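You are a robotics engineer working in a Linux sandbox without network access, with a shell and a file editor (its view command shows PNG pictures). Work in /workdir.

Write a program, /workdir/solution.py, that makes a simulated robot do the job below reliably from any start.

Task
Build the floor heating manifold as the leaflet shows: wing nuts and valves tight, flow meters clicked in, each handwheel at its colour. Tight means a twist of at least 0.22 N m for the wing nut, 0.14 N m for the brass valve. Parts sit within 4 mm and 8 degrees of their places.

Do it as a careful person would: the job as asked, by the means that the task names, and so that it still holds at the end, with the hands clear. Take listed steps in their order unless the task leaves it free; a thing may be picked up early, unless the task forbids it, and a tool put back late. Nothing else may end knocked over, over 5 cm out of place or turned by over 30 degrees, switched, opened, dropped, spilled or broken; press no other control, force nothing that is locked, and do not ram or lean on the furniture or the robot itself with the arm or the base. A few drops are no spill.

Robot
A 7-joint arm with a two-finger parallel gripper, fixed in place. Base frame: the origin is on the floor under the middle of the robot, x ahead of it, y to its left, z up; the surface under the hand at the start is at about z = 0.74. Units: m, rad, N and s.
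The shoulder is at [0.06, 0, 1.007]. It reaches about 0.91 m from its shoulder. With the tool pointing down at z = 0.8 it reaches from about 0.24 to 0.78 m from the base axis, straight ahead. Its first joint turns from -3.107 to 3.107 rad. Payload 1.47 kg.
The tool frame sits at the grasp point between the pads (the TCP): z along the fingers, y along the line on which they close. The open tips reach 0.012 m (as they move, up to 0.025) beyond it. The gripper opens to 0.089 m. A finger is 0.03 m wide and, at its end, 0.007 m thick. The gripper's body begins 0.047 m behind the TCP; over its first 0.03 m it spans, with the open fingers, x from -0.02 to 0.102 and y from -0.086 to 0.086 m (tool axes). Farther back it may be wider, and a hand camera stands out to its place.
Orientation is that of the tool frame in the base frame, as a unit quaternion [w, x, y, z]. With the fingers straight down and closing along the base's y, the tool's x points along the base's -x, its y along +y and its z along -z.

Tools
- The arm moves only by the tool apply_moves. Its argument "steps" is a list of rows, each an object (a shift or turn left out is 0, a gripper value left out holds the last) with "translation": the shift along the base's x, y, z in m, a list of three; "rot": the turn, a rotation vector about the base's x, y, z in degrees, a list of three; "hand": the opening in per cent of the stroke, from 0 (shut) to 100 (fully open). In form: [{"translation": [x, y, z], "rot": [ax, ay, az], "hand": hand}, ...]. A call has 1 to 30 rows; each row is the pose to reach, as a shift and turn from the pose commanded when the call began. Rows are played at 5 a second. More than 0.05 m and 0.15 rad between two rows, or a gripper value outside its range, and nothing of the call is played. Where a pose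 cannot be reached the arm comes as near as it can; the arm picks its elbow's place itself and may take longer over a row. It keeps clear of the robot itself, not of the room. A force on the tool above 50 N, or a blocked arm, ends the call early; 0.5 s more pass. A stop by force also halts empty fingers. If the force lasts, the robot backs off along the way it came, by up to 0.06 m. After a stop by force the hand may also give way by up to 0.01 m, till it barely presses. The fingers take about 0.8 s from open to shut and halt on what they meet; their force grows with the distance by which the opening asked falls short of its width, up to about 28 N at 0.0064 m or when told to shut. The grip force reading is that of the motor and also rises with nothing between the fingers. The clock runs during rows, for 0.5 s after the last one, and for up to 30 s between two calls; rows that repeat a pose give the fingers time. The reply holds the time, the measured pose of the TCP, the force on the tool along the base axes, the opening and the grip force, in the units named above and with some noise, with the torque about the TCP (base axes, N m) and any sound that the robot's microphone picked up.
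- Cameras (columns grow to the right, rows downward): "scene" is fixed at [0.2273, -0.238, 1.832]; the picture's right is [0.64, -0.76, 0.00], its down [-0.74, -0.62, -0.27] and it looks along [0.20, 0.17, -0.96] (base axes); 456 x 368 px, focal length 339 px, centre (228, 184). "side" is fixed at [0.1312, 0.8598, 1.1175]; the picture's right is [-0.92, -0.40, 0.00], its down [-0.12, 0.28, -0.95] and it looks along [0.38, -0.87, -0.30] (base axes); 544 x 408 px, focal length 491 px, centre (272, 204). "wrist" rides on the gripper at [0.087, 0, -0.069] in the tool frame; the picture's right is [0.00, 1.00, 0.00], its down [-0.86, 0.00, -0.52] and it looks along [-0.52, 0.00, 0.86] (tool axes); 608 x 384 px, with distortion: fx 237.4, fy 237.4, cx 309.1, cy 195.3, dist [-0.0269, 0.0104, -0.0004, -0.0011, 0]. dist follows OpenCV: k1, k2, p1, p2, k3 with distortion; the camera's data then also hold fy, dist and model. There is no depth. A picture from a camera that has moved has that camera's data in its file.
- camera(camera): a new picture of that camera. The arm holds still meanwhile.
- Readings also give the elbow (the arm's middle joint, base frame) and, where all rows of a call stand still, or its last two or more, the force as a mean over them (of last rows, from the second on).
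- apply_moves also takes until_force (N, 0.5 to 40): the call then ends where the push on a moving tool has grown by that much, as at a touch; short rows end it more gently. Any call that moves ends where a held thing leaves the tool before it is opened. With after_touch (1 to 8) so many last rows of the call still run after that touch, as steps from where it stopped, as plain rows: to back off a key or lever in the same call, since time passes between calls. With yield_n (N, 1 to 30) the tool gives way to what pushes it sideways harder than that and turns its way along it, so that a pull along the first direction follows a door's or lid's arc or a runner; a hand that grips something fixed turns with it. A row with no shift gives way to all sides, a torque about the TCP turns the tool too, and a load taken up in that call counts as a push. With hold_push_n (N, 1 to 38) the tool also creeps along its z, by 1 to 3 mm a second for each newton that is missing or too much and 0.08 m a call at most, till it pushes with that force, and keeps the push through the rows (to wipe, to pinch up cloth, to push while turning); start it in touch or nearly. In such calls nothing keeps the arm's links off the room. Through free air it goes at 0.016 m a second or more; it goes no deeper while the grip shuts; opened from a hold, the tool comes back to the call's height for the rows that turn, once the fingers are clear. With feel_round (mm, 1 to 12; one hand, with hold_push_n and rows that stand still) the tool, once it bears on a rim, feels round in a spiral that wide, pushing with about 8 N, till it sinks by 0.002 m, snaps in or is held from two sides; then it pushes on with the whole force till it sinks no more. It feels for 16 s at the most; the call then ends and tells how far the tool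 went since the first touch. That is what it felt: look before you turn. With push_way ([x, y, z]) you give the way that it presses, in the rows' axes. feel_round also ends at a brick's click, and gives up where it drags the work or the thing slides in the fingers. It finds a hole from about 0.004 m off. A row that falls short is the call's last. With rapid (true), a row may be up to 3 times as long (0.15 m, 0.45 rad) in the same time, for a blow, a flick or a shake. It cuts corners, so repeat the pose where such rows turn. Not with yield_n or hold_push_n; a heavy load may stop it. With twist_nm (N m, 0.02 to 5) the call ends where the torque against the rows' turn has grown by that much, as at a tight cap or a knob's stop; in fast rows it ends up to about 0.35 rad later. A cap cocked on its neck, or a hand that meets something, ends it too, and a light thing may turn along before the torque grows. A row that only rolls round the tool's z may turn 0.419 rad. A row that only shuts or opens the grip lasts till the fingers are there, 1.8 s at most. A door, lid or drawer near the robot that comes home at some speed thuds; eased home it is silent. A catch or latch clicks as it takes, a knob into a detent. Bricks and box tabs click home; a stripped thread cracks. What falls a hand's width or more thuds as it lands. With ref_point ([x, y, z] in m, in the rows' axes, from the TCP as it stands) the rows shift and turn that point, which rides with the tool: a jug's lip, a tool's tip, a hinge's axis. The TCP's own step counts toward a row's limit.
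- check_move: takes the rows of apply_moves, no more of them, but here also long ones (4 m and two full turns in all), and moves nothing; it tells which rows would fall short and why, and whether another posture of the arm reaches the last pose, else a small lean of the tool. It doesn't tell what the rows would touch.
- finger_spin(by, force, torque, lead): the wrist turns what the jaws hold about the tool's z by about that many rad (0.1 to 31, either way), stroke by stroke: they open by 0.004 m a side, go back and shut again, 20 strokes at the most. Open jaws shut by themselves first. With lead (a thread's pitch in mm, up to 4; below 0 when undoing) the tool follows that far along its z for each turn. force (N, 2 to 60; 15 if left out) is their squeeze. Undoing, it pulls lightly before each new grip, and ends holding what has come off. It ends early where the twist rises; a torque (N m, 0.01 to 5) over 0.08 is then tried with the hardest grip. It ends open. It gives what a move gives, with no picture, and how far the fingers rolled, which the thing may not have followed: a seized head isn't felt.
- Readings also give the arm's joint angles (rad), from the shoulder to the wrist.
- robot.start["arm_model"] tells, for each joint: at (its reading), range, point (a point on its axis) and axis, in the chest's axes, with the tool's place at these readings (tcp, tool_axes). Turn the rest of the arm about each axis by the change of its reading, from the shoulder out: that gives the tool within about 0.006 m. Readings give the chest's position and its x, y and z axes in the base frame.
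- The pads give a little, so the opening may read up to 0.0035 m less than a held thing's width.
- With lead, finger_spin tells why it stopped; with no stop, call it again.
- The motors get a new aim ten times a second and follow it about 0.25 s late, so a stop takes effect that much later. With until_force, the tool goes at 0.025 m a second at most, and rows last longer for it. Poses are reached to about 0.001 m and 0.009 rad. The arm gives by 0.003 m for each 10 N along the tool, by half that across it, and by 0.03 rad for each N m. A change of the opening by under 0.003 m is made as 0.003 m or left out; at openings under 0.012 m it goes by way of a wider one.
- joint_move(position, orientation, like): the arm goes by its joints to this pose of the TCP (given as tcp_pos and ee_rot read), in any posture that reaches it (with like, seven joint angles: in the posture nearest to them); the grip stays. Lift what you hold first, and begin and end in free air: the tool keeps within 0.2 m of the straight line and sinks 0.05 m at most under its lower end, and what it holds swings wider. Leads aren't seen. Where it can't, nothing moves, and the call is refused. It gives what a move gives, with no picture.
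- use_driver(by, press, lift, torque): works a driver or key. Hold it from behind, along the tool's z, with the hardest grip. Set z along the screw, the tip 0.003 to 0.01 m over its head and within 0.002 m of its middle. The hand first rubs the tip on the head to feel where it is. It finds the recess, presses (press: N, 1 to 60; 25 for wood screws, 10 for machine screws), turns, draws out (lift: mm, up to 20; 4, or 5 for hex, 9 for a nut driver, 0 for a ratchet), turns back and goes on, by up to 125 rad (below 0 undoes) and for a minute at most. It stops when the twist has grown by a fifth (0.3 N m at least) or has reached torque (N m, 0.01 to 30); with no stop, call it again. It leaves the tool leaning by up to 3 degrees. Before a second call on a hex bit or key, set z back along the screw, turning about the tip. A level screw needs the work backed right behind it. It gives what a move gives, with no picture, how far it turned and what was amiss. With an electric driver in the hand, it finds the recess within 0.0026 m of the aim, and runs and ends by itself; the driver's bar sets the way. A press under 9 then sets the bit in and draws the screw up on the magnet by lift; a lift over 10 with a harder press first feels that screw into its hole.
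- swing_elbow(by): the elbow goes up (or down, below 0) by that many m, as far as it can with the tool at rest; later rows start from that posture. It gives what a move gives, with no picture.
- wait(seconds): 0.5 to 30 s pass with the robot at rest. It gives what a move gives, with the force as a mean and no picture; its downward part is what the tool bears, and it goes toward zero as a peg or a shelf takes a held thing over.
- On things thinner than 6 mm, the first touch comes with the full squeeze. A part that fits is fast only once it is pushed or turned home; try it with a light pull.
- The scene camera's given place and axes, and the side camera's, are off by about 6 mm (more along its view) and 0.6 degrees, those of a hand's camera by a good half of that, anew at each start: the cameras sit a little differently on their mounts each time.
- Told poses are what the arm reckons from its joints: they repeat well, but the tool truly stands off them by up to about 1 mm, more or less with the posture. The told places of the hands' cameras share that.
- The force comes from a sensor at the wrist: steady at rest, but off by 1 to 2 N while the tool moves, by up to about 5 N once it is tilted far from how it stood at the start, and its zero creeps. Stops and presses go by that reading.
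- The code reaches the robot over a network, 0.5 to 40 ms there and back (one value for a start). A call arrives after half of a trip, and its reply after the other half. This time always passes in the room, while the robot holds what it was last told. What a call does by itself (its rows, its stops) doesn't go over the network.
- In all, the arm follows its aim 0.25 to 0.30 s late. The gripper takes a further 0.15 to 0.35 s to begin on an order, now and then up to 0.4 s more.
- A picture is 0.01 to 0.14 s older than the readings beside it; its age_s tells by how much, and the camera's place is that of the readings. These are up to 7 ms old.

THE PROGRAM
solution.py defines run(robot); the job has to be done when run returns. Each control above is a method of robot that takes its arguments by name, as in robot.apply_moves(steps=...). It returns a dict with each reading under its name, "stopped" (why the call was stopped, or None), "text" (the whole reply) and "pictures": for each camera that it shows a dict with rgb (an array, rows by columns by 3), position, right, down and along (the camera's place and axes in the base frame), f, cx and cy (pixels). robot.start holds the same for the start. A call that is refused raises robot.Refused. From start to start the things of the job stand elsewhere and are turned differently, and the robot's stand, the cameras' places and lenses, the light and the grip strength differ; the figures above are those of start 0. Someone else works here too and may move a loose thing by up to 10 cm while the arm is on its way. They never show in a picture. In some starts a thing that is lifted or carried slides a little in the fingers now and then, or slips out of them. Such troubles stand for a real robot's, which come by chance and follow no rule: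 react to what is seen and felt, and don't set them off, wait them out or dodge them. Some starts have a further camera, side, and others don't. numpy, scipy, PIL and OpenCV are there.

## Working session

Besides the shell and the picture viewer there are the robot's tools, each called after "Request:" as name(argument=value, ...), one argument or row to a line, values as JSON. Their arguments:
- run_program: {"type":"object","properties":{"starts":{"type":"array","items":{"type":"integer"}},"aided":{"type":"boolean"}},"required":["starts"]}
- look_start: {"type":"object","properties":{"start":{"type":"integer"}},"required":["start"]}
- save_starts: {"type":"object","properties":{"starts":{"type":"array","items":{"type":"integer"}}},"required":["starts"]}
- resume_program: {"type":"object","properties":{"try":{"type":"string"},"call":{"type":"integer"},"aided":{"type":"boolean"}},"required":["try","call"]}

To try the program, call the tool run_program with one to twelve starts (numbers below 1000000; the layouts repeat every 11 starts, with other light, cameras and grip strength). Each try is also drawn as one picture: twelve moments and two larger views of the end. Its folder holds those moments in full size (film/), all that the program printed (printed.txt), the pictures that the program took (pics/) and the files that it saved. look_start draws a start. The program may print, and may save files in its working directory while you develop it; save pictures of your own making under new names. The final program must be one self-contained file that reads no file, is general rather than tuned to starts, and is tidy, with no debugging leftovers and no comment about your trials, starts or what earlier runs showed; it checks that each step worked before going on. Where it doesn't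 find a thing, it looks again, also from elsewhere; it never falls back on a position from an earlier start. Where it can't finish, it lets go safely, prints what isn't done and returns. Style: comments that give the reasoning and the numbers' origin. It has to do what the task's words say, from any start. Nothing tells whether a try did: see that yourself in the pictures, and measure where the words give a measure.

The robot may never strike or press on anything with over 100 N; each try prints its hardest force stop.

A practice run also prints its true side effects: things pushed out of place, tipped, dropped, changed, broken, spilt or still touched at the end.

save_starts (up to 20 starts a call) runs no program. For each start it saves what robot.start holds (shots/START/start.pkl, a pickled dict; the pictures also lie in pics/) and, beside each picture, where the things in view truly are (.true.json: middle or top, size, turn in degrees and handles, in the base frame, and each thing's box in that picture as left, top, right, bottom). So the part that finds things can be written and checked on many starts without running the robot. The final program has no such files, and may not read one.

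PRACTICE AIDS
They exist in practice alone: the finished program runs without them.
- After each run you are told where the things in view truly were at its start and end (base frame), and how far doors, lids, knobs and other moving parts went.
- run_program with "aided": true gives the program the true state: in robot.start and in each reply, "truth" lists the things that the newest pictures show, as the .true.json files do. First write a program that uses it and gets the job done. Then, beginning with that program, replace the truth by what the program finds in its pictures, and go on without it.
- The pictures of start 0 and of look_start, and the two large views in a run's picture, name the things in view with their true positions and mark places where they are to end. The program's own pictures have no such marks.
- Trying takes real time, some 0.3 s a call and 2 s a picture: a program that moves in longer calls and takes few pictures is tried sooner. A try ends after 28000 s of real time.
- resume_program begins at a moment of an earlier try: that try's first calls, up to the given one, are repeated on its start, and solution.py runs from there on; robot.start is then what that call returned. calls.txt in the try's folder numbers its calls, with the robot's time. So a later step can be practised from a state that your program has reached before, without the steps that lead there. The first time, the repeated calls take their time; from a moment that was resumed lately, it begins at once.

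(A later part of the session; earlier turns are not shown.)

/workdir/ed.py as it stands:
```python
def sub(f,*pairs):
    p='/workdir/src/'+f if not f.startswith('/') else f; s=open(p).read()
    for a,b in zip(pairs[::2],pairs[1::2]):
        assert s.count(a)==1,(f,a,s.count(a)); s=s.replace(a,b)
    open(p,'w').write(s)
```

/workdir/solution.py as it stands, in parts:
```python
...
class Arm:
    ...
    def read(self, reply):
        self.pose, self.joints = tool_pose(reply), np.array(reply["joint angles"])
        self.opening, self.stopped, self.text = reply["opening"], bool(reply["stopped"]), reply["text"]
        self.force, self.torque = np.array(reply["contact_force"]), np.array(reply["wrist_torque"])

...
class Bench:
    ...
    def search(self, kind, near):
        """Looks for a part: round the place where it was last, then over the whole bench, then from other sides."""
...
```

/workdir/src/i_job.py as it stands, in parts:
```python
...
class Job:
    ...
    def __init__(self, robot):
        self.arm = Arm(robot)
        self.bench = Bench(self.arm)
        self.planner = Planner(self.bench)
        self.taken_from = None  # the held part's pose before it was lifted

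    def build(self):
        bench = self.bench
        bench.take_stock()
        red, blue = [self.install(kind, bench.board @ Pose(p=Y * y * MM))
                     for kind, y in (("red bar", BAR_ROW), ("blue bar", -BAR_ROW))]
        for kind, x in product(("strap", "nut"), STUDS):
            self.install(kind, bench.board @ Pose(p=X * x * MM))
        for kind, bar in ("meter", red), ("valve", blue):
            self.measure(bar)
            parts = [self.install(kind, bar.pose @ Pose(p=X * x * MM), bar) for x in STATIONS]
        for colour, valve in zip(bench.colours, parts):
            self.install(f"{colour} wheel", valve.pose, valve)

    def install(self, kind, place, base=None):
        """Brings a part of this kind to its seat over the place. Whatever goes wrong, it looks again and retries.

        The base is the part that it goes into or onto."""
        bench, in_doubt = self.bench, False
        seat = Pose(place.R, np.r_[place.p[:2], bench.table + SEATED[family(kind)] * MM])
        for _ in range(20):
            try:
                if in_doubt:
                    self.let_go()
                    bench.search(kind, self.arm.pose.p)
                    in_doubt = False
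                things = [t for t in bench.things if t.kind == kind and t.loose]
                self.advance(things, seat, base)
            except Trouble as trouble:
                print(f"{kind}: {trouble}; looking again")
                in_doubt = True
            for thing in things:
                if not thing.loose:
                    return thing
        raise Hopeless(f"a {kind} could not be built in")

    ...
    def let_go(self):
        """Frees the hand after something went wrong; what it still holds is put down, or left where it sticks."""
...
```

```bash
cd /workdir && cat src/g_bench.py src/h_plan.py
```

```text
# ---------------------------------------------------------------- the bench

# The hand camera in the tool's frame, as the robot's data give it; it looks straight down at a tilt of -31 degrees.
CAMERA = Pose(np.array([[0, 1, 0], [-0.856, 0, -0.517], [-0.517, 0, 0.856]]).T, (0.087, 0, -0.069))
PARTS = {"rack": 1, "red bar": 1, "blue bar": 1, "strap": 2, **{f"{name} wheel": 1 for name in WHEEL_COLOURS},
         "meter": 4, "valve": 4, "nut": 2}
# The least score that counts as a find: plain bright shapes match better than glass and gleaming metal do.
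LEAST = {"rack": 0.8, "bar": 0.58, "strap": 0.8, "wheel": 0.72, "meter": 0.52, "valve": 0.46, "nut": 0.55}
# From 0.36 m up the camera sees 0.9 x 0.4 m, so these places round the board cover the bench with a wide overlap.
SURVEY = [(-0.33, 0, 0), (0, -0.12, 0), (0.3, -0.12, 0), (0.36, 0.05, 0), (0.15, 0.12, 0)]


class Bench:
    """What stands on the table, as the hand camera has seen it, and safe ways through it."""

    def __init__(self, arm):
        self.arm, self.kinematics = arm, arm.kinematics
        self.table, self.mount, self.table_colour = 0.74, Pose(), None
        self.things, self.held, self.grasp = [], None, None
        self.failures = []  # where a part was and how the hand stood in each try that went wrong

    def others(self, thing):
        return [t for t in self.things if t is not thing]

    def obstacles(self, but=None):
        return Obstacles(self.table, self.others(but or self.held))

    def inward(self, point):
        return heading(self.kinematics.points[0] - point)

    # ------------------------------------------------------------ moving

    def room(self, obstacles, joints):
        """The clearance of arm, hand and load from the things, and the height of hand and load over the table."""
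        tool, points, _ = self.kinematics.forward(joints)
        solids = [(hand(self.arm.opening), tool)]
        if self.held:
            solids.append((self.held.shape, tool @ self.grasp.tool.inv()))
        return (min(obstacles.arm_gap(points), *(obstacles.gap(*solid) for solid in solids)),
                min(obstacles.height(*solid) for solid in solids))

    def raised(self, pose, height):
        """The pose lifted to this height, and drawn in if it is out of reach there; with its joint angles."""
        inward = turn(Z * self.inward(pose.p)) @ X
        for draw in range(0, 200, 25):
            lifted = pose.shifted(Z * max(0, self.table + height - pose.p[2]) + inward * draw * MM)
            joints = self.kinematics.solve(lifted, self.arm.joints if pose is self.arm.pose else None)
            if joints is not None:
                return lifted, joints
        return None, None

    def travel(self, target):
        """Goes up, over and down to the pose, on the lowest way that clears everything.

        75 mm over the table also clears loose parts that have been moved since they were seen."""
        obstacles = self.obstacles()
        for height in 0.11, 0.14, 0.17, 0.2, 0.24, 0.29, 0.35:
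            (leave, first), (arrive, last) = self.raised(self.arm.pose, height), self.raised(target, height)
            if leave and arrive:
                path = np.linspace(first, last, 3 + 2 * int(np.abs(last - first).max() / 0.2))
                if all(gap > 22 * MM and over > 75 * MM for gap, over in (self.room(obstacles, q) for q in path)):
                    self.arm.reach(leave)
                    self.arm.swing(path)
                    return self.arm.reach(target, pace=15 * MM)
        raise Trouble("there is no clear way")

    # ------------------------------------------------------------ looking

    def look(self):
        picture = self.arm.robot.camera(camera="wrist")["pictures"]["wrist"]
        view = View(picture, self.mount, self.arm.pose, self.arm.opening)
        if self.held:
            self.held.pose = self.arm.pose @ self.grasp.tool.inv()
        return view if self.table_colour is None else read_picture(view, self.table_colour)

    def gaze(self, point, sides, count=None):
        """Views of the point from the first count of these sides that the arm can take.

        A side is the camera's azimuth (0: looking at the robot), the hand's tilt and the distance."""
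        views, obstacles = [], self.obstacles()
        for azimuth, tilt, distance in sides:
            R = tool_axes(self.inward(point) + azimuth * DEG, tilt * DEG)
            pose = Pose(R, point - R @ CAMERA(Z * distance))
            joints = self.kinematics.solve(pose)
            if len(views) != count and joints is not None and min(self.room(obstacles, joints)) > 25 * MM:
                try:
                    self.travel(pose)
                    views.append(self.look())
                except Trouble:
                    pass
        return views

    def survey(self, azimuth=0):
        sides = [(azimuth, -31, 0.36), (azimuth, -20, 0.33), (0, -31, 0.36), (180 - 30, 0, 0.36)]
        return [view for place in SURVEY for view in self.gaze(self.board(place), sides, 1)]

    def find_board(self):
        start = self.arm.robot.start["pictures"]
        board = spot_board(View(start["wrist"], Pose()), self.table) or spot_board(View(start["scene"], Pose()), self.table)
        for distance, azimuth in product((0.5, 0.65), (40, 0, 80, -40, -80)):
            if board is None:
                # From 0.45 m the fingers stay above the leaflet, wherever that stands.
                for view in self.gaze(turn(Z * azimuth * DEG) @ X * distance + Z * self.table, [(0, -20, 0.45)]):
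                    board = spot_board(view, self.table)
        if board is None:
            raise Hopeless("the board is not in sight")
        return board

    def take_stock(self):
        """Finds and measures the board, reads its colour labels and finds all parts."""
        self.board = self.find_board()
        for view in self.gaze(self.board.p, [(0, -31, 0.36)]):
            self.board = spot_board(view, self.table) or self.board
        # Until the leaflet has been seen, the hand keeps out of the whole space behind the board.
        self.things = [Thing("board", self.board, False)]
        self.things += [Thing("leaflet", self.board @ Pose(p=(x, 0.19, 0)), False) for x in (-0.2, 0.2)]
        sides = [(0, -31, 0.3), (0, 0, 0.24), (-70, -5, 0.22), (-135, -20, 0.26), (70, -5, 0.22), (135, -20, 0.26)]
        close, wide = self.gaze(self.board((0, -0.02, BOARD_TOP * MM)), sides), self.survey()
        self.board, self.mount = calibrate(close + wide[1::3], self.board)
        self.table, self.things[0].pose = self.board.p[2], self.board
        beside = self.board(np.array(list(product(np.r_[-500:-190:10, 190:500:10], range(-150, 150, 10), [0]))) * MM)
        colours = []
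        for view in wide:
            view.camera = view.told @ self.mount
            colours.append(view.sample(log_colour(view.rgb), beside[None])[0][view.shows(beside)])
        self.table_colour = np.median(np.vstack(colours), 0)[:2]
        for view in close + wide:
            read_picture(view, self.table_colour)
        self.colours = self.read_labels(close)
        self.things[1:] = Search(wide, self.board, self.things[:1]).leaflet() or self.things[1:]
        self.update(wide)
        if self.missing():
            self.update(wide + self.survey(60))
        self.places, self.margins = Search(wide, self.board, self.things).table_top()

    def read_labels(self, views):
        """The colour of the label before each station."""
        patches = self.board(np.array([[(x + d, y, BOARD_TOP) for d in range(-16, 17, 2)] for x, y, *_ in LABELS[2:]]) * MM)
        likeness = {name: sum(view.sample(view.looks[colour], patches).mean(1) for view in views)
                    for name, colour in WHEEL_COLOURS.items()}
        return max(permutations(likeness), key=lambda names: sum(likeness[name][i] for i, name in enumerate(names)))

    def missing(self):
        counts = {kind: count - sum(t.kind == kind for t in self.things) for kind, count in PARTS.items()}
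        return {kind: count for kind, count in counts.items() if count}

    def update(self, views):
        """Forgets the loose things that these views do not show in their places, and finds those that are missing."""
        search = Search(views, self.board, self.things)
        for thing in [t for t in self.things if t.loose]:
            solid = [t for t in self.others(thing) if t.kind != "rack" or not search.in_rack(thing)]
            score, seen = fit(thing, search.best_views(thing), solid, on_table(1.5 * MM, 0.03))
            if seen > 0.7 and score < 0.6 * LEAST[family(thing.kind)]:
                self.things.remove(thing)
        for kind, count in self.missing().items():
            found = search.find(kind, count, LEAST[family(kind)])
            self.things += sorted(found, key=lambda t: 0.05 * len(self.failed(t)) - t.score)[:count]

    def failed(self, thing):
        """The hand's attitudes in the tries that went wrong at this thing's place."""
        return [R for place, R in self.failures if norm(place - thing.middle) < 15 * MM]

    def search(self, kind, near):
        """Looks for a part: round the place where it was last, then over the whole bench, then from other sides."""
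        sides = [(0, -31, 0.3), (70, -10, 0.28), (-70, -10, 0.28), (150, 0, 0.3), (-150, 0, 0.3), (150, 15, 0.36)]
        self.arm.fingers(STROKE)
        views = self.gaze(np.r_[near[:2], self.table], sides, 3)
        for azimuth in None, 0, 60, -60:
            if azimuth is not None:
                views += self.survey(azimuth)
            self.update(views)
            if kind not in self.missing():
                return

    def confirm(self, thing):
        """Measures a part from where the hand stands. Tells whether it is there."""
        view, others = self.look(), [t for t in self.others(thing) if t.kind != "rack"]
        angle = min(0.15, 3 * MM / thing.shape.radius)
        if thing.upright:
            angle = {"valve": 0.3, "meter": 0, "wheel": 0}.get(family(thing.kind), angle)
        freedom, rolls = on_table(3 * MM, angle), thing.kind == "nut" and not thing.upright
        if rolls:
            freedom = np.vstack([freedom, np.r_[0.2 * thing.pose.R[:, 2], 0, 0, 0]])
        for size in 1, 0.4:
            score, seen = fit(thing, [view], others, size * freedom, tries=90)
        if rolls:
            axis = thing.pose.R[:, 2]
            wings = unit(np.cross(Z, axis))
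            thing.pose = Pose(np.array([wings, np.cross(axis, wings), axis]).T, thing.pose.p)
        # The fingers shade the part, so it scores less than in the open; bare table scores about 0.
        return score > 0.7 * LEAST[family(thing.kind)] * min(1, seen / 0.6)

    def load_has_slid(self, view):
        """Whether the held part has clearly slid or turned between the pads; the grasp is then set right.

        A part that has not moved is matched to 2 mm across the line of sight and to 5 degrees, and gains little.
        Strap and bars are too featureless along their length for this, and are never turned over anyway."""
        held, axis = self.held, self.arm.pose.R[:, 1]
        seen, ray = Thing(held.kind, held.pose), unit(held.middle - view.camera.p)
        freedom = np.array([np.r_[0, 0, 0, np.cross(axis, ray) * 2 * MM], np.r_[0, 0, 0, ray * MM],
                            np.r_[axis * min(0.08, 5 * MM / held.shape.radius), 0, 0, 0]])
        before, _, after = (fit(seen, [view], [], size * freedom, tries=90)[0] for size in (0, 1.5, 0.4))
        slide, tilt = norm(np.cross(seen.middle - held.middle, ray)), norm(turn_vector(seen.pose.R @ held.pose.R.T))
        if held.shape.radius > 50 * MM or after < before + 0.16 or (slide < 2 * MM and tilt < 5 * DEG):
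            return False
        held.pose, self.grasp = seen.pose, self.grasp._replace(tool=seen.pose.inv() @ self.arm.pose)
        return True

    def drift(self, thing, view):
        """How far a fixed thing seems to have moved, which is what the arm's reckoning is off in this posture."""
        seen = Thing(thing.kind, thing.pose)
        for size in 1, 0.4:
            score, share = fit(seen, [view], self.others(thing), size * on_table(1.2 * MM, 0), tries=90)
        return (seen.pose.p - thing.pose.p) * (score > 0.6 and share > 0.4)


# ---------------------------------------------------------------- planning grasps

# A pinch: the point between the pads and the direction in which they close, in the part's frame; the width there,
# and how far the fingertips may pass that point (mm); whether the part can be built in by it.
Pinch = namedtuple("Pinch", "middle closing width depths builds")


def round_about(height, width, depths, builds, angles=range(0, 180, 15)):
    return [Pinch(Z * height, turn(Z * a * DEG) @ X, width, depths, builds) for a in angles]


ANY_DEPTH = (9, 7, 5, 3.5)
PINCHES = {
    "bar": [Pinch(Z * 7, Y, 34, (10, 7, 4, 1), True)],
    "strap": [Pinch(Z * 2.5 + Y * y, X, 22, (6,), y == 0) for y in (0, -25, 25, -50, 50)],
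    "nut": [Pinch(Z * 5.5, Y, 16, (3.5,), True), Pinch(Z * 15.5, X, 42, (8.2, 5), False),
            Pinch(Z * 10.5, Z, 21, ANY_DEPTH, False)],
    # Held by its glass, a meter bears with its collar on the fingertips and cannot slip under the push.
    "meter": round_about(34, 15.5, (6,), True) + round_about(20.5, 25, ANY_DEPTH, False)
             + [Pinch(Z * 28.5, Z, 57, ANY_DEPTH, False)],
    "valve": round_about(14.5, 23.4, (5, 3.5), True, (30, 90, 150)) + round_about(14.5, 27, ANY_DEPTH, False, (0, 60, 120))
             + [Pinch(Z * 19, Z, 38, ANY_DEPTH, False)],
    "wheel": round_about(13, 30, ANY_DEPTH, True) + [Pinch(Z * 11, Z, 22, ANY_DEPTH, False)],
}
# How far a part may lean when it is let go: a third of the angle at which it would topple from its foot.
LEAN = {"meter": 6, "valve": 9, "nut": 18, "wheel": 15, "strap": 0, "bar": 0}
HOVER = 55 * MM

Grasp = namedtuple("Grasp", "tool width opening")  # the tool's pose in the part's frame
Plan = namedtuple("Plan", "cost thing grasp purpose")  # the purpose is to build, to stand or to lay the part


class Planner:
    """Chooses the next part and grasp: into its seat at once, or to a free spot where a better grasp can follow.

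    A lying part is taken from the side and stood up; one that is hemmed in or far off is first laid nearer."""

    def __init__(self, bench):
        self.bench, self.kinematics = bench, bench.kinematics
        self.obstacles = None  # the surroundings of the part in question

    def strain(self, tool):
        """What it costs that a pose is near the arm's limits: infinite where it is out of reach."""
        q = self.kinematics.solve(tool)
        if q is None:
            return np.inf
        # Arm swung far round, elbow stretched or folded, forearm twisted, wrist straight or bent back, hand wound up.
        excess = [abs(q[0]) - 1.55, 0.8 - q[3], q[3] - 2.9, abs(q[4]) - 1.8, 0.3 - q[5], abs(q[6]) - 2.7]
        return 4 * np.maximum(0, excess).sum()

    def options(self, thing):
        """Each way to point the fingers at each pinch whose pads would be about level: its cost and what it is good for.

        Each further regrasp costs 10, more than any awkwardness."""
        kind, failed = family(thing.kind), self.bench.failed(thing)
        for pinch, sign in product(PINCHES[kind], (1, -1)):
            y = sign * thing.pose.R @ pinch.closing
            z = unit(y * y[2] - Z + 1e-9 * X)
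            for tilt in np.arange(-50, 51, 5) * DEG if abs(y[2]) < np.sin(33 * DEG) else ():
                R = turn(y * tilt) @ np.array([np.cross(y, z), y, z]).T
                slant = np.arccos(np.clip(-R[:, 2] @ thing.pose.R[:, 2], -1, 1))
                cost = abs(tilt) + 4 * abs(y[2]) + abs(wrap(heading(-R[:, 0]) - self.bench.inward(thing.middle))) / 8
                cost += norm(pinch.middle[:2]) / 25 + 2 * sum(norm(turn_vector(R @ F.T)) < 0.3 for F in failed)
                if pinch.builds and slant < (50 if kind in ("bar", "strap") else 2.6) * DEG:
                    yield cost, thing, "build", pinch, R
                if len(pinch.depths) > 1 or thing.upright:
                    if slant < 92 * DEG:
                        yield cost + 10, thing, "stand", pinch, R
                    if not thing.upright and len(RESTS[kind]) > 1:
                        yield cost + 20, thing, "lay", pinch, R

    def best(self, things, seat):
        """The cheapest plan for one of these parts, or None."""
        surroundings, best = {thing: self.bench.obstacles(thing) for thing in things}, None
        for cost, thing, purpose, pinch, R in sorted(chain(*map(self.options, things)), key=lambda option: option[0]):
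            if best and cost > best.cost - 0.3:
                break
            self.obstacles = surroundings[thing]
            grasps = list(islice(self.grasps(thing, pinch, R, purpose), 4))
            if grasps:
                extra, grasp, attitude = min(grasps, key=lambda g: g[0])
                tool = thing.pose @ grasp.tool
                cost += extra + self.strain(tool) + self.strain(tool.back(HOVER)) + self.strain(tool.shifted(Z * 25 * MM))
                if cost < (best.cost if best else np.inf) and self.fits(tool, grasp.width, 0):
                    goal = self.seat_for(thing, grasp, seat) if purpose == "build" else self.spot_for(thing, grasp, attitude)
                    best = Plan(cost, thing, grasp, purpose) if goal else best
        return best

    def grasps(self, thing, pinch, R, purpose):
        """The places of the pinch on the pads, and the openings, with which the hand fits in; the surest first."""
        middle, width, near = thing.pose(pinch.middle * MM), pinch.width * MM, None
        places = [(abs(shift) / 8 + (max(pinch.depths) - depth) / (1 if thing.kind == "nut" else 5), shift, depth)
                  for shift, depth in product((0,) if purpose == "build" else (0, -3, 3, -6, 6, -9, 9), pinch.depths)]
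        for cost, shift, depth in sorted(places):
            tool = Pose(R, middle - R @ (shift * MM, 0, fingertip(width) - depth * MM))
            floor, held = self.obstacles.height(hand(width), tool), thing.pose.inv() @ tool
            # A lying nut may have rolled on its hub till a wing touches the table: there the tips have to brush it.
            brushes = thing.kind == "nut" and depth > 8 and floor > -0.5 * MM
            if floor < 1.2 * MM and not brushes:
                continue
            lean, attitude = (0, None) if purpose == "build" else self.set_down(thing, held, width, purpose)
            if lean is None:
                continue
            if near is None:
                if self.kinematics.solve(tool) is None:
                    return
                near, itself = self.obstacles.around(hand(width + 10 * MM), tool, 20 * MM), Obstacles(0, [thing])
            for play in 7 * MM, 4.5 * MM, 3 * MM:
                opened = hand(width + 2 * play)
                gap = min(near.gap(opened, tool, 5 * MM), near.height(opened, tool) + 2 * MM)
                if gap > (2.5 * MM if play > 3 * MM else 1.2 * MM):
                    gap = min(gap, near.gap(hand(width), tool, 5 * MM), self.obstacles.gap(opened, tool.back(25 * MM), 5 * MM))
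                    if gap > 1.2 * MM and itself.gap(hand(width + 3 * MM), tool, MM) > 0.4 * MM:
                        cost += 5 * lean + max(0, 2 - floor / MM) * (not brushes) + 4 * MM / gap + 4 * MM / min(play, 5 * MM) - 1.6
                        yield cost, Grasp(held, width, width + 2 * play), attitude
                    break

    def set_down(self, thing, held, width, purpose):
        """The part's lean and its attitude on the table, such that the hand stays above the table; or None."""
        if purpose == "lay":
            axis = thing.pose.R[:, 2]
            choices = [(0, turn(unit(np.cross(Z, axis)) * (np.arccos(rest[2, 2]) - np.arccos(axis[2]))) @ thing.pose.R)
                       for rest, _ in RESTS[family(thing.kind)] if rest[2, 2] < 0.9 and not thing.upright]
        else:
            pivot = unit(np.cross(Z, held.R[:, 2]) + 1e-9 * X)
            choices = ((lean, turn(pivot * lean)) for lean in np.arange(0, LEAN[family(thing.kind)] + 1, 3) * DEG)
        for lean, R in choices:
            attitude = Pose(R, -Z * (thing.shape.corners @ R[2]).min())
            if all(Obstacles(0).height(hand(width + play), attitude @ held) > 1.2 * MM for play in (0, 12 * MM)):
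                return lean, attitude
        return None, None

    def fits(self, tool, opening, margin):
        """Whether arm and hand can stand at this pose."""
        joints = self.kinematics.solve(tool)
        return (joints is not None and self.obstacles.arm_gap(self.kinematics.forward(joints)[1]) > 15 * MM
                and self.obstacles.gap(hand(opening), tool) > margin)

    def seat_for(self, thing, grasp, seat):
        """The seat, turned as the part's symmetry allows. What is to be screwed starts with the wrist wound back."""
        kind = family(thing.kind)
        goals = [seat.turned(Z * a * DEG) for a in range(0, 360, {"bar": 360, "strap": 180}.get(kind, 20))]
        wanted = self.bench.inward(seat.p) + (120 * DEG if kind in ("nut", "valve") else 0)
        for goal in sorted(goals, key=lambda g: abs(wrap(heading(-(g @ grasp.tool).R[:, 0]) - wanted))):
            tool = goal @ grasp.tool
            if self.strain(tool) + self.strain(tool.shifted(Z * HOVER)) < 2.5 and self.fits(tool, grasp.width + 8 * MM, 0.5 * MM):
                return goal
        return None

    def spot_for(self, thing, grasp, attitude):
        """A pose on the bare table: at an easy reach, with room round it, and not where it could roll off the edge."""
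        bench, shoulder, spots = self.bench, self.kinematics.points[0], self.bench.places
        taken = np.vstack([self.obstacles.points[::5]] + [place for place, _ in bench.failures])
        free = cKDTree(taken[:, :2]).query(spots[:, :2])[0] - thing.shape.radius
        reach, swing = norm((spots - shoulder)[:, :2], axis=1), np.abs(heading((spots - shoulder).T))
        worth = np.minimum(free, 0.06) + 0.8 * np.minimum(bench.margins, 0.07)
        worth -= 0.3 * np.abs(reach - 0.53) + 0.08 * np.maximum(0, swing - 1.1)
        chosen = []
        for k in np.argsort(-worth):
            if len(chosen) < 12 and free[k] > 15 * MM and all(norm(spots[k] - spot) > 45 * MM for spot in chosen):
                chosen.append(spots[k])
        # The yaw is that of the camera, for a lying part in the grasp that is to stand it up.
        # With the camera looking across the arm, the wrist stays high even where the hand lies low.
        lies = attitude.R[2, 2] < 0.5
        camera = attitude.R[:, 2] if lies else (attitude @ grasp.tool).R[:, 0]
        yaws = np.array([90, -90, 60, -60, 120, -120, 30, -30, 0]) * DEG
        for spot, yaw in chain(product(chosen, yaws[:6]), product(chosen, yaws[6:])):
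            goal = Pose(turn(Z * (bench.inward(spot) + yaw - heading(-camera))), spot) @ attitude
            tools = [goal @ grasp.tool, (goal @ grasp.tool).back(HOVER).shifted(Z * 0.03)]
            tools += [Pose(tool_axes(bench.inward(spot) + yaw, 20 * DEG), spot + Z * 25 * MM)] * int(lies)
            if all(self.strain(tool) < 0.7 and self.fits(tool, grasp.opening, 10 * MM) for tool in tools):
                return goal
        return None

    def resting_place(self, purposes):
        """Where and how the held part can be put down, by the first of these purposes that its grasp allows."""
        bench, thing = self.bench, self.bench.held
        self.obstacles = bench.obstacles()
        attitudes = [self.set_down(thing, bench.grasp.tool, bench.grasp.width, purpose)[1] for purpose in purposes]
        as_it_is = Pose(thing.pose.R, -Z * (thing.shape.corners @ thing.pose.R[2]).min())
        for attitude in filter(None, attitudes + [as_it_is]):
            goal = self.spot_for(thing, bench.grasp, attitude)
            if goal:
                return goal
        return None

    def shove(self, things):
        """Where no grasp fits: a sweep of the shut fingers that brings a part out. The part, the start and the shift.

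        The tips sweep just over the table, or over the board or the rack where the part lies against one of them."""
        options = []
        for thing, angle in product(things, np.arange(0, 360, 15) * DEG):
            obstacles, way = self.bench.obstacles(thing), turn(Z * angle) @ X
            rooms = [obstacles.gap(thing.shape, thing.pose.shifted(way * d * MM), 25 * MM) for d in (0, 10, 25, 40)]
            stays_on_table = norm((self.bench.places - thing.middle - way * 0.04)[:, :2], axis=1).min() < 25 * MM
            if min(rooms) > min(rooms[0], 0) - 1.5 * MM and stays_on_table:
                options.append((rooms[-1] + rooms[1] + 5 * MM * np.cos(angle - self.bench.inward(thing.middle)), thing, way))
        for _, thing, way in sorted(options, key=lambda option: -option[0]):
            self.obstacles, itself = self.bench.obstacles(thing), Obstacles(0, [thing])
            outward = turn(Z * self.bench.inward(thing.middle)) @ Y
            for height, tilt, side in product((2, 13.5, 17.5), (0, 12, 24, 36), (90, -90)):
                R = turn(outward * tilt * DEG) @ tool_axes(heading(way) + side * DEG)
                through = Pose(R, thing.middle).back(fingertip(0))
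                through = through.shifted(Z * (height * MM - self.obstacles.height(hand(0), through)))
                run_up = next(d for d in np.arange(10, 200, 2) * MM if itself.gap(hand(0), through.shifted(-way * d)) > 3 * MM)
                start = through.shifted(-way * run_up)
                tools = [start.back(HOVER), start.back(15 * MM)] + [start.shifted(way * d * MM) for d in (0, 15, 30, 45)]
                if (itself.gap(hand(0), through) < -2.5 * MM and all(self.fits(tool, 0, 1.5 * MM) for tool in tools)
                        and all(norm(turn_vector(R @ F.T)) > 0.3 for F in self.bench.failed(thing))):
                    return thing, start, way * 45 * MM
        return None
```

```bash
cd /workdir && cat src/a_core.py src/f_arm.py z_debug.py ls.py lg.py mk.sh
```

```text
from collections import namedtuple
from functools import cached_property, lru_cache
from itertools import chain, islice, permutations, product

import cv2
import numpy as np
from numpy.linalg import norm
from scipy.ndimage import map_coordinates
from scipy.optimize import least_squares
from scipy.spatial import ConvexHull, cKDTree
from scipy.spatial.distance import cdist
from scipy.spatial.transform import Rotation

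MM, DEG = 0.001, np.pi / 180
X, Y, Z = np.eye(3)


class Trouble(Exception):
    """A step did not work; the caller looks again and retries."""


class Hopeless(Exception):
    """The job cannot go on."""


# ---------------------------------------------------------------- geometry

def turn(vector):
    """The rotation matrix of a rotation vector."""
    return cv2.Rodrigues(np.asarray(vector, float))[0]


def turn_vector(R):
    return Rotation.from_matrix(R).as_rotvec()


def unit(v):
    return v / norm(v)


def heading(v):
    return np.arctan2(v[1], v[0])


def wrap(angle, period=2 * np.pi):
    return (angle + period / 2) % period - period / 2


class Pose:
    """A rigid frame: axes R (as columns) and origin p."""

    def __init__(self, R=np.eye(3), p=(0, 0, 0)):
        self.R, self.p = np.array(R, float), np.array(p, float)

    def __matmul__(self, other):
        return Pose(self.R @ other.R, self(other.p))

    def __call__(self, points):
        return np.asarray(points) @ self.R.T + self.p

    def inv(self):
        return Pose(self.R.T, -self.p @ self.R)

    def shifted(self, by):
        return Pose(self.R, self.p + by)

    def turned(self, vector, about=None):
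        about, R = self.p if about is None else about, turn(vector)
        return Pose(R @ self.R, about + R @ (self.p - about))

    def back(self, distance):
        """This tool pose, drawn back along its fingers."""
        return self.shifted(-distance * self.R[:, 2])


def tool_axes(azimuth, tilt=0.0):
    """Fingers down, the hand camera looking toward the azimuth; a tilt above 0 points the fingers that way too."""
    return turn(Z * azimuth) @ turn(-Y * tilt) @ np.diag([-1.0, 1, -1])


def tool_pose(reply):
    w, x, y, z = reply["ee_rot"]
    return Pose(Rotation.from_quat([x, y, z, w]).as_matrix(), reply["tcp_pos"])


class Kinematics:
    """The arm's model from robot.start, to know reach and posture before a move is asked for."""

    def __init__(self, start):
        model = start["arm_model"]
        chest = Pose(np.array(start["chest axes"]).T, start["chest position"])
        self.at = np.array(model["at"])
        self.low, self.high = np.array(model["range"]).T
        self.low[0], self.high[0] = -1.85, 1.85  # from 1.9 rad on, the robot blocks the arm as too near its body
        self.points = chest(model["point"])
        self.axes = np.array([chest.R @ unit(np.array(a)) for a in model["axis"]])
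        self.tool = chest @ Pose(np.array(model["tool_axes"]).T, model["tcp"])
        self.cross = np.array([np.cross(np.eye(3), a) for a in self.axes])

    def forward(self, q):
        """The tool's pose, and a point and the direction of each joint's axis."""
        d = (q - self.at)[:, None, None]
        turns = np.eye(3) + np.sin(d) * self.cross + (1 - np.cos(d)) * (self.cross @ self.cross)
        R, t, points, axes = np.eye(3), np.zeros(3), np.empty((7, 3)), np.empty((7, 3))
        for i in range(7):
            points[i], axes[i] = R @ self.points[i] + t, R @ self.axes[i]
            R = R @ turns[i]
            t = points[i] - R @ self.points[i]
        return Pose(R, t) @ self.tool, points, axes

    def solve(self, pose, near=None):
        """Joint angles with the elbow up (third joint near 0), or None where the pose is out of reach."""
        q = np.array([heading(pose.p - self.points[0]), 0.2, 0, 1.8, 0, 1.4, 0]) if near is None else near
        for _ in range(40):
            tool, points, axes = self.forward(q)
            miss = np.r_[pose.p - tool.p, 0.3 * turn_vector(pose.R @ tool.R.T), -0.01 * q[2]]
            J = np.vstack([np.cross(axes, tool.p - points).T, 0.3 * axes.T, 0.01 * np.eye(7)[2]])
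            step = np.linalg.solve(J.T @ J + 1e-4 * np.eye(7), J.T @ miss)
            q = q + step * min(1, 0.5 / np.abs(step).max())
            q[6] = wrap(q[6])
            q[:6] = np.clip(q[:6], self.low[:6] + 0.05, self.high[:6] - 0.05)
            if np.abs(step).max() < 1e-3:
                break
        return q if norm(miss[:6]) < 1.5 * MM and self.low[6] + 0.03 < q[6] < self.high[6] - 0.03 else None


# ---------------------------------------------------------------- the arm

STROKE = 0.089


class Arm:
    """The robot's controls, and what its last reply told."""

    def __init__(self, robot):
        self.robot, self.kinematics = robot, Kinematics(robot.start)
        self.read(robot.start)

    def read(self, reply):
        self.pose, self.joints = tool_pose(reply), np.array(reply["joint angles"])
        self.opening, self.stopped, self.text = reply["opening"], bool(reply["stopped"]), reply["text"]
        self.force, self.torque = np.array(reply["contact_force"]), np.array(reply["wrist_torque"])

    def step(self, shift=0 * Z, spin=0 * Z, pace=30 * MM, **guards):
        """A straight move in rows of at most pace, the last one twice to come to rest. Tells whether it was stopped."""
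        rolls = norm(shift) < MM and norm(np.cross(spin, self.pose.R[:, 2])) < 0.02 * norm(spin)
        count = int(np.ceil(max(1, norm(shift) / pace, norm(spin) / (0.4 if rolls else 0.14))))
        for done in range(0, count, 29):
            parts = np.arange(1, min(29, count - done) + 1) / count
            rows = [{"translation": (shift * k).tolist(), "rot": (spin * k / DEG).tolist()} for k in (*parts, parts[-1])]
            self.read(self.robot.apply_moves(steps=rows, **guards))
            if self.stopped:
                break
        return self.stopped

    def reach(self, target, within=3 * MM, **options):
        """Goes straight to the pose. The joints move in jerks of about 1 mm, so it may take another pass or two."""
        for _ in range(3):
            shift, spin = target.p - self.pose.p, turn_vector(target.R @ self.pose.R.T)
            if norm(shift) < within and norm(spin) < 0.012:
                return
            if self.step(shift, spin, **options):
                raise Trouble("the hand was stopped on its way")
        if norm(target.p - self.pose.p) > within + 1.5 * MM:
            raise Trouble("the arm falls short")

    def swing(self, path):
        """Follows a path of joint angles: in one go, or by rows where the robot finds no way of its own."""
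        poses = [self.kinematics.forward(q)[0] for q in path]
        x, y, z, w = Rotation.from_matrix(poses[-1].R).as_quat()
        try:
            self.read(self.robot.joint_move(position=poses[-1].p.tolist(), orientation=[w, x, y, z], like=path[-1].tolist()))
        except self.robot.Refused:
            for pose in poses[2::2]:
                self.reach(pose, 10 * MM)
        if self.stopped:
            raise Trouble("the hand was stopped on its way")

    def fingers(self, opening):
        self.read(self.robot.apply_moves(steps=[{"hand": 100 * min(1.0, opening / STROKE)}, {}]))


class Obstacles:
    """The table's top and points on the surfaces of things, to measure clearances against."""

    def __init__(self, table, things=(), points=np.zeros((0, 3))):
        self.table, self.points = table, np.vstack([points] + [t.pose(t.shape.skin) for t in things])

    def distances(self, shape, pose, most):
        local = pose.inv()(self.points)
        near = ((local > shape.corners.min(0) - most) & (local < shape.corners.max(0) + most)).all(1)
        distances = np.full(len(local), most)
        distances[near] = shape.distance(local[near])
        return distances

    def around(self, shape, pose, within):
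        return Obstacles(self.table, points=self.points[self.distances(shape, pose, within) < within])

    def gap(self, shape, pose, most=30 * MM):
        """The room between the shape at this pose and the things."""
        return self.distances(shape, pose, most).min(initial=most)

    def height(self, shape, pose):
        return pose(shape.corners)[:, 2].min() - self.table

    def arm_gap(self, joints):
        """The room round forearm and wrist, taken as 60 mm thick about the line through their joints."""
        line = np.vstack([np.linspace(joints[3], joints[5], 8), np.linspace(joints[5], joints[6], 3)])
        return cdist(line, self.points[::10]).min(initial=line[:, 2].min() - self.table) - 60 * MM


def hand(opening):
    return hand_shape(round(opening / MM))


# ---- debugging only
import sys as _sys, time as _time, pickle as _pickle, traceback as _tb
_log = open('log.txt', 'w'); _S = {'n': 0, 'pic': 0, 'truth': None, 'job': None, 't': 0}
def L(*a):
    _log.write(' '.join(map(str, a)) + '\n'); _log.flush()
def _f(v, k=1000, d=1): return '[' + ' '.join(('%.' + str(d) + 'f') % (x * k) for x in v) + ']'
def _b(p):
    b = getattr(_S['job'].bench, 'board', None) if _S['job'] else None
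    return _f(b.inv()(p) if b else p)
_SKIP = ('t', 'tcp_pos', 'ee_rot', 'contact_force', 'wrist_torque', 'opening', 'grasp_force', 'joint angles', 'elbow', 'chest position', 'chest axes', "joints allow a turn about the tool's z of", 'mean force')
_T = []
class _Robot:
    def __init__(s, r): s.r = r; s.start = r.start; s.Refused = r.Refused
    def __getattr__(s, name):
        def call(**kw):
            f = _sys._getframe(1); who = []
            while f and len(who) < 3:
                if f.f_code.co_name not in ('step', 'wrapped', '<listcomp>'): who.append(f.f_code.co_name)
                f = f.f_back
            try: r = getattr(s.r, name)(**kw)
            except s.Refused as e:
                L('   REFUSED', name, e); raise
            _S['n'] += 1
            if r.get('truth'): _S['truth'] = r['truth']
            if name == 'camera':
                _S['pic'] += 1; L('  #%d pic %d' % (_S['n'], _S['pic']), '<'.join(who))
                j = _S['job']
                if r.get('truth') and j and j.bench.held:
                    h = j.bench.held; m = (j.arm.pose @ j.bench.grasp.tool.inv())(h.shape.middle)
                    for t in (r['truth']['things'] if isinstance(r['truth'], dict) else r['truth']):
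                        if norm(np.array(t['centre']) - m) < 0.02: L('     truth in tool', _f(j.arm.pose.R.T @ (np.array(t['centre']) - m)), 'tilt', t['tilt'], 'believed %.0f' % (np.arccos((j.arm.pose @ j.bench.grasp.tool.inv()).R[2, 2]) / DEG))
                if r.get('truth'): _T.append((_S['pic'], r['truth']))
                return r
            _S['t'] = r['t']
            extra = ' / '.join(x[:110] for x in r['text'].split('\n') if x.split(':')[0] not in _SKIP and 'changed by as much' not in x)
            L('  #%d t%.0f' % (_S['n'], r['t']), '<'.join(who), {k: v for k, v in kw.items() if k not in ('steps', 'position', 'orientation', 'like')} or '', _b(np.array(r['tcp_pos'])), 'q7 %.2f' % r['joint angles'][6] if not r['stopped'] or 'until_force' in kw or 'twist_nm' in kw else _f(r['joint angles'], 1), 'F', _f(r['contact_force'], 1), 'Tz %.2f' % r['wrist_torque'][2], 'o %.1f' % (r['opening'] * 1000), 'STOP' if r['stopped'] else '', extra)
            return r
        return call
def _wrap(cls, name, say):
    f = getattr(cls, name)
    def wrapped(self, *a, **k):
        t0 = _time.process_time()
        try: r = f(self, *a, **k)
        except (Trouble, Hopeless) as e:
            L(name, 'TROUBLE', e); raise
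        L(name, say(self, a, r), '(%.1fs)' % (_time.process_time() - t0)); return r
    setattr(cls, name, wrapped)
def _th(t): return '%s %s tilt %.0f' % (t.kind, _b(t.middle), np.arccos(np.clip(t.pose.R[2, 2], -1, 1)) / DEG)
_wrap(Planner, 'best', lambda s, a, p: p and '%s cost %.1f w %.1f open %.1f %s' % (_th(p.thing), p.cost, p.grasp.width * 1000, p.grasp.opening * 1000, p.purpose))
_wrap(Bench, 'confirm', lambda s, a, r: '%s %s score %.2f seen %.2f' % (_th(a[0]), r, *_S['fit']))
_wrap(Bench, 'update', lambda s, a, r: 'missing %s; ' % s.missing() + '; '.join(_th(t) + ' %.2f' % getattr(t, 'score', 0) for t in s.things if t.loose))
_wrap(Bench, 'take_stock', lambda s, a, r: 'board %s %.2f mount %s colours %s' % (_f(s.board.p), heading(s.board.R[:, 0]) / DEG, _f(s.mount.p), s.colours))
_wrap(Job, 'install', lambda s, a, r: 'DONE %s t=%.0f' % (_th(r), _S['t']))
_wrap(Job, 'measure', lambda s, a, r: '%s yaw %.2f score %.2f' % (_th(a[0]), heading(s.bench.board.R.T @ a[0].pose.R[:, 0]) / DEG, r))
_wrap(Bench, 'drift', lambda s, a, r: '%s score %.2f seen %.2f' % (_f(s.board.R.T @ r), *_S['fit']))
_wrap(Bench, 'load_has_slid', lambda s, a, r: '%s %s' % (r, ' '.join('%.2f' % x for x in _S['fits'][-3:])))
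_wrap(Planner, 'resting_place', lambda s, a, r: r and '%s tilt %.0f' % (_b(r.p), np.arccos(np.clip(r.R[2, 2], -1, 1)) / DEG))
def print(*a):
    import builtins; L('TROUBLE' if 'again' in str(a) else 'PRINT', *a)
    if 'again' not in str(a): builtins.print(*a)
_fit0 = fit
def fit(*a, **k):
    _S['fit'] = _fit0(*a, **k); _S.setdefault('fits', []).append(_S['fit'][0]); return _S['fit']
_look0 = Bench.look; _views = []
def _look(s):
    v = _look0(s)
    _views.append(dict(n=_S['n'], pic=_S['pic'], camera=(v.camera.R, v.camera.p), tool=(v.tool.R, v.tool.p), opening=v.opening, f=v.f, centre=v.centre, dist=v.dist, colour=s.table_colour,
        things=[(t.kind, t.pose.R, t.pose.p, t.loose, t is s.held) for t in s.things], grasp=s.held and (s.grasp.tool.R, s.grasp.tool.p, s.grasp.width), who=_sys._getframe(1).f_code.co_name))
    return v
Bench.look = _look
_init0 = Job.__init__
def _init(s, robot):
    _init0(s, robot); _S['job'] = s
Job.__init__ = _init
_run0 = run
def run(robot):
    try: _run0(_Robot(robot))
    except Exception: print(_tb.format_exc()[-500:]); L(_tb.format_exc())
    _pickle.dump(_views, open('views.pkl', 'wb')); _pickle.dump(_T, open('truth.pkl', 'wb')); print('end t=%.0f calls %d cpu %.0f' % (_S['t'], _S['n'], _time.process_time()))
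import sys,glob,re
# ls.py RUNPREFIX [from to | regex] : summary, the calls in a range, or a grep (at most 45 lines)
out=[]
def clean(l): return re.sub(r'<install|<build|<run|look<_look<|<fasten|; [a-z]* wheel[^;]*|; rack[^;]*|until_|\'|stops so far: \d+(, the hardest at \d+ N)?( / )?|; looking again','',l).replace('  ',' ').strip()[:150]
for run in sorted(glob.glob(f'runs/{sys.argv[1]}*')):
    L=open(run+'/log.txt').read().split('\n'); n=0
    if len(sys.argv)>2 and sys.argv[2].isdigit():
        a,b=int(sys.argv[2]),int(sys.argv[3])
        for l in L:
            m=re.match(r'\s+#(\d+)',l); n=int(m.group(1)) if m else n
            if a<=n<=b and (len(sys.argv)>4 or 'STOP' in l or 'swing<travel' not in l and 'reach<travel' not in l): out.append(clean(l))
    elif len(sys.argv)>2:
        for l in L:
            m=re.match(r'\s+#(\d+)',l); n=int(m.group(1)) if m else n
            if re.search(sys.argv[2],l): out.append(run[14:]+': '+('' if m else '%d '%n)+clean(l))
    else:
        o=[];tries=0;picks=0;last=None
        for l in L:
            m=re.match(r'\s+#(\d+)',l); n=int(m.group(1)) if m else n
            if re.search(r'(press<lower|press<click|start_thread<fasten).*until_force.: 2\}',l): tries+=1
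            if l.startswith('confirm'): picks+=1
            if l.startswith('install DONE'): o.append('%s%d/%d'%(l.split()[2][0] if 'wheel' not in l and 'bar' not in l else 'w' if 'wheel' in l else 'b',picks,tries)); tries=picks=0; last=None
            if 'TROUBLE' in l or 'Error' in l:
                t=clean(l).replace('TROUBLE ','')[:60]; o.append('<#%d %s>'%(n,t) if t!=last else '<%d>'%n); last=t
        out.append(run[5:]+' '+' '.join(o)[:900])
print('\n'.join(out[:45])+('\n... %d more'%(len(out)-45) if len(out)>45 else ''))
import sys,glob,re
# lg.py START a b : the telling lines between two calls of the newest run of that start
run=sorted(glob.glob(f'runs/*_start{sys.argv[1]}'))[-1]; a,b=int(sys.argv[2]),int(sys.argv[3]); n=0; out=[]
for l in open(run+'/log.txt'):
    m=re.match(r'\s+#(\d+)',l); n=int(m.group(1)) if m else n
    if not a<=n<=b: continue
    if len(sys.argv)<5 and 'STOP' not in l and re.search(r' pic \d+ .*gaze|<travel|fingers<search|let_go|<release|_slid F|reach<pick<install \[|^update|REFUSED|tighten|resting',l): continue
    l=re.sub(r"<install|<build|<run|look<_look<|<fasten|until_|'|stops so far: \d+(, the hardest at \d+ N)?( / )?|; looking again|; [a-z]* wheel[^;]*|; rack[^;]*|q7 \S+ |Tz \S+ | t\d+(?= )|\(\d+\.\ds\)|; the commanded.*|stopped in row \d+:",'',l)
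    l=re.sub(r'F \[(\S+) (\S+) (\S+)\]',lambda m:'F%.0f,%.0f,%.0f'%tuple(map(float,m.groups())),l)
    out.append(re.sub(' +',' ',l).strip()[:130])
print('\n'.join(out[:50])+('\n...%d more'%(len(out)-50) if len(out)>50 else ''))
#!/bin/bash
cd /workdir; cat src/[a-z]_*.py > sol_plain.py; cat src/[a-z]_*.py "$@" > solution.py
```

```bash
cd /workdir && cat > /tmp/e1.py <<'EOF'
from ed import sub
sub('i_job.py',
"""        self.taken_from = None  # the held part's pose before it was lifted
""",
"""        self.taken_from = None  # the held part's pose before it was lifted
        self.in_doubt = False  # something went wrong, and the bench has not been looked at since
""",
"""        bench, in_doubt = self.bench, False
        seat""", """        bench = self.bench
        seat""",
"""            try:
                if in_doubt:
                    self.let_go()
                    bench.search(kind, self.arm.pose.p)
                    in_doubt = False
""", """            things = []
            try:
                if self.in_doubt:
                    self.let_go()
                    bench.search(kind, self.arm.pose.p)
                    self.in_doubt = False
""",
"""                in_doubt = True
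            for thing""", """                self.in_doubt = True
            for thing""")
EOF
PYTHONPATH=. python3 /tmp/e1.py && ./mk.sh z_debug.py && python3 -c "import ast;ast.parse(open('solution.py').read())" && grep -n "in_doubt" solution.py
```

```text
1289:        self.in_doubt = False  # something went wrong, and the bench has not been looked at since
1313:                if self.in_doubt:
1316:                    self.in_doubt = False
1321:                self.in_doubt = True
```

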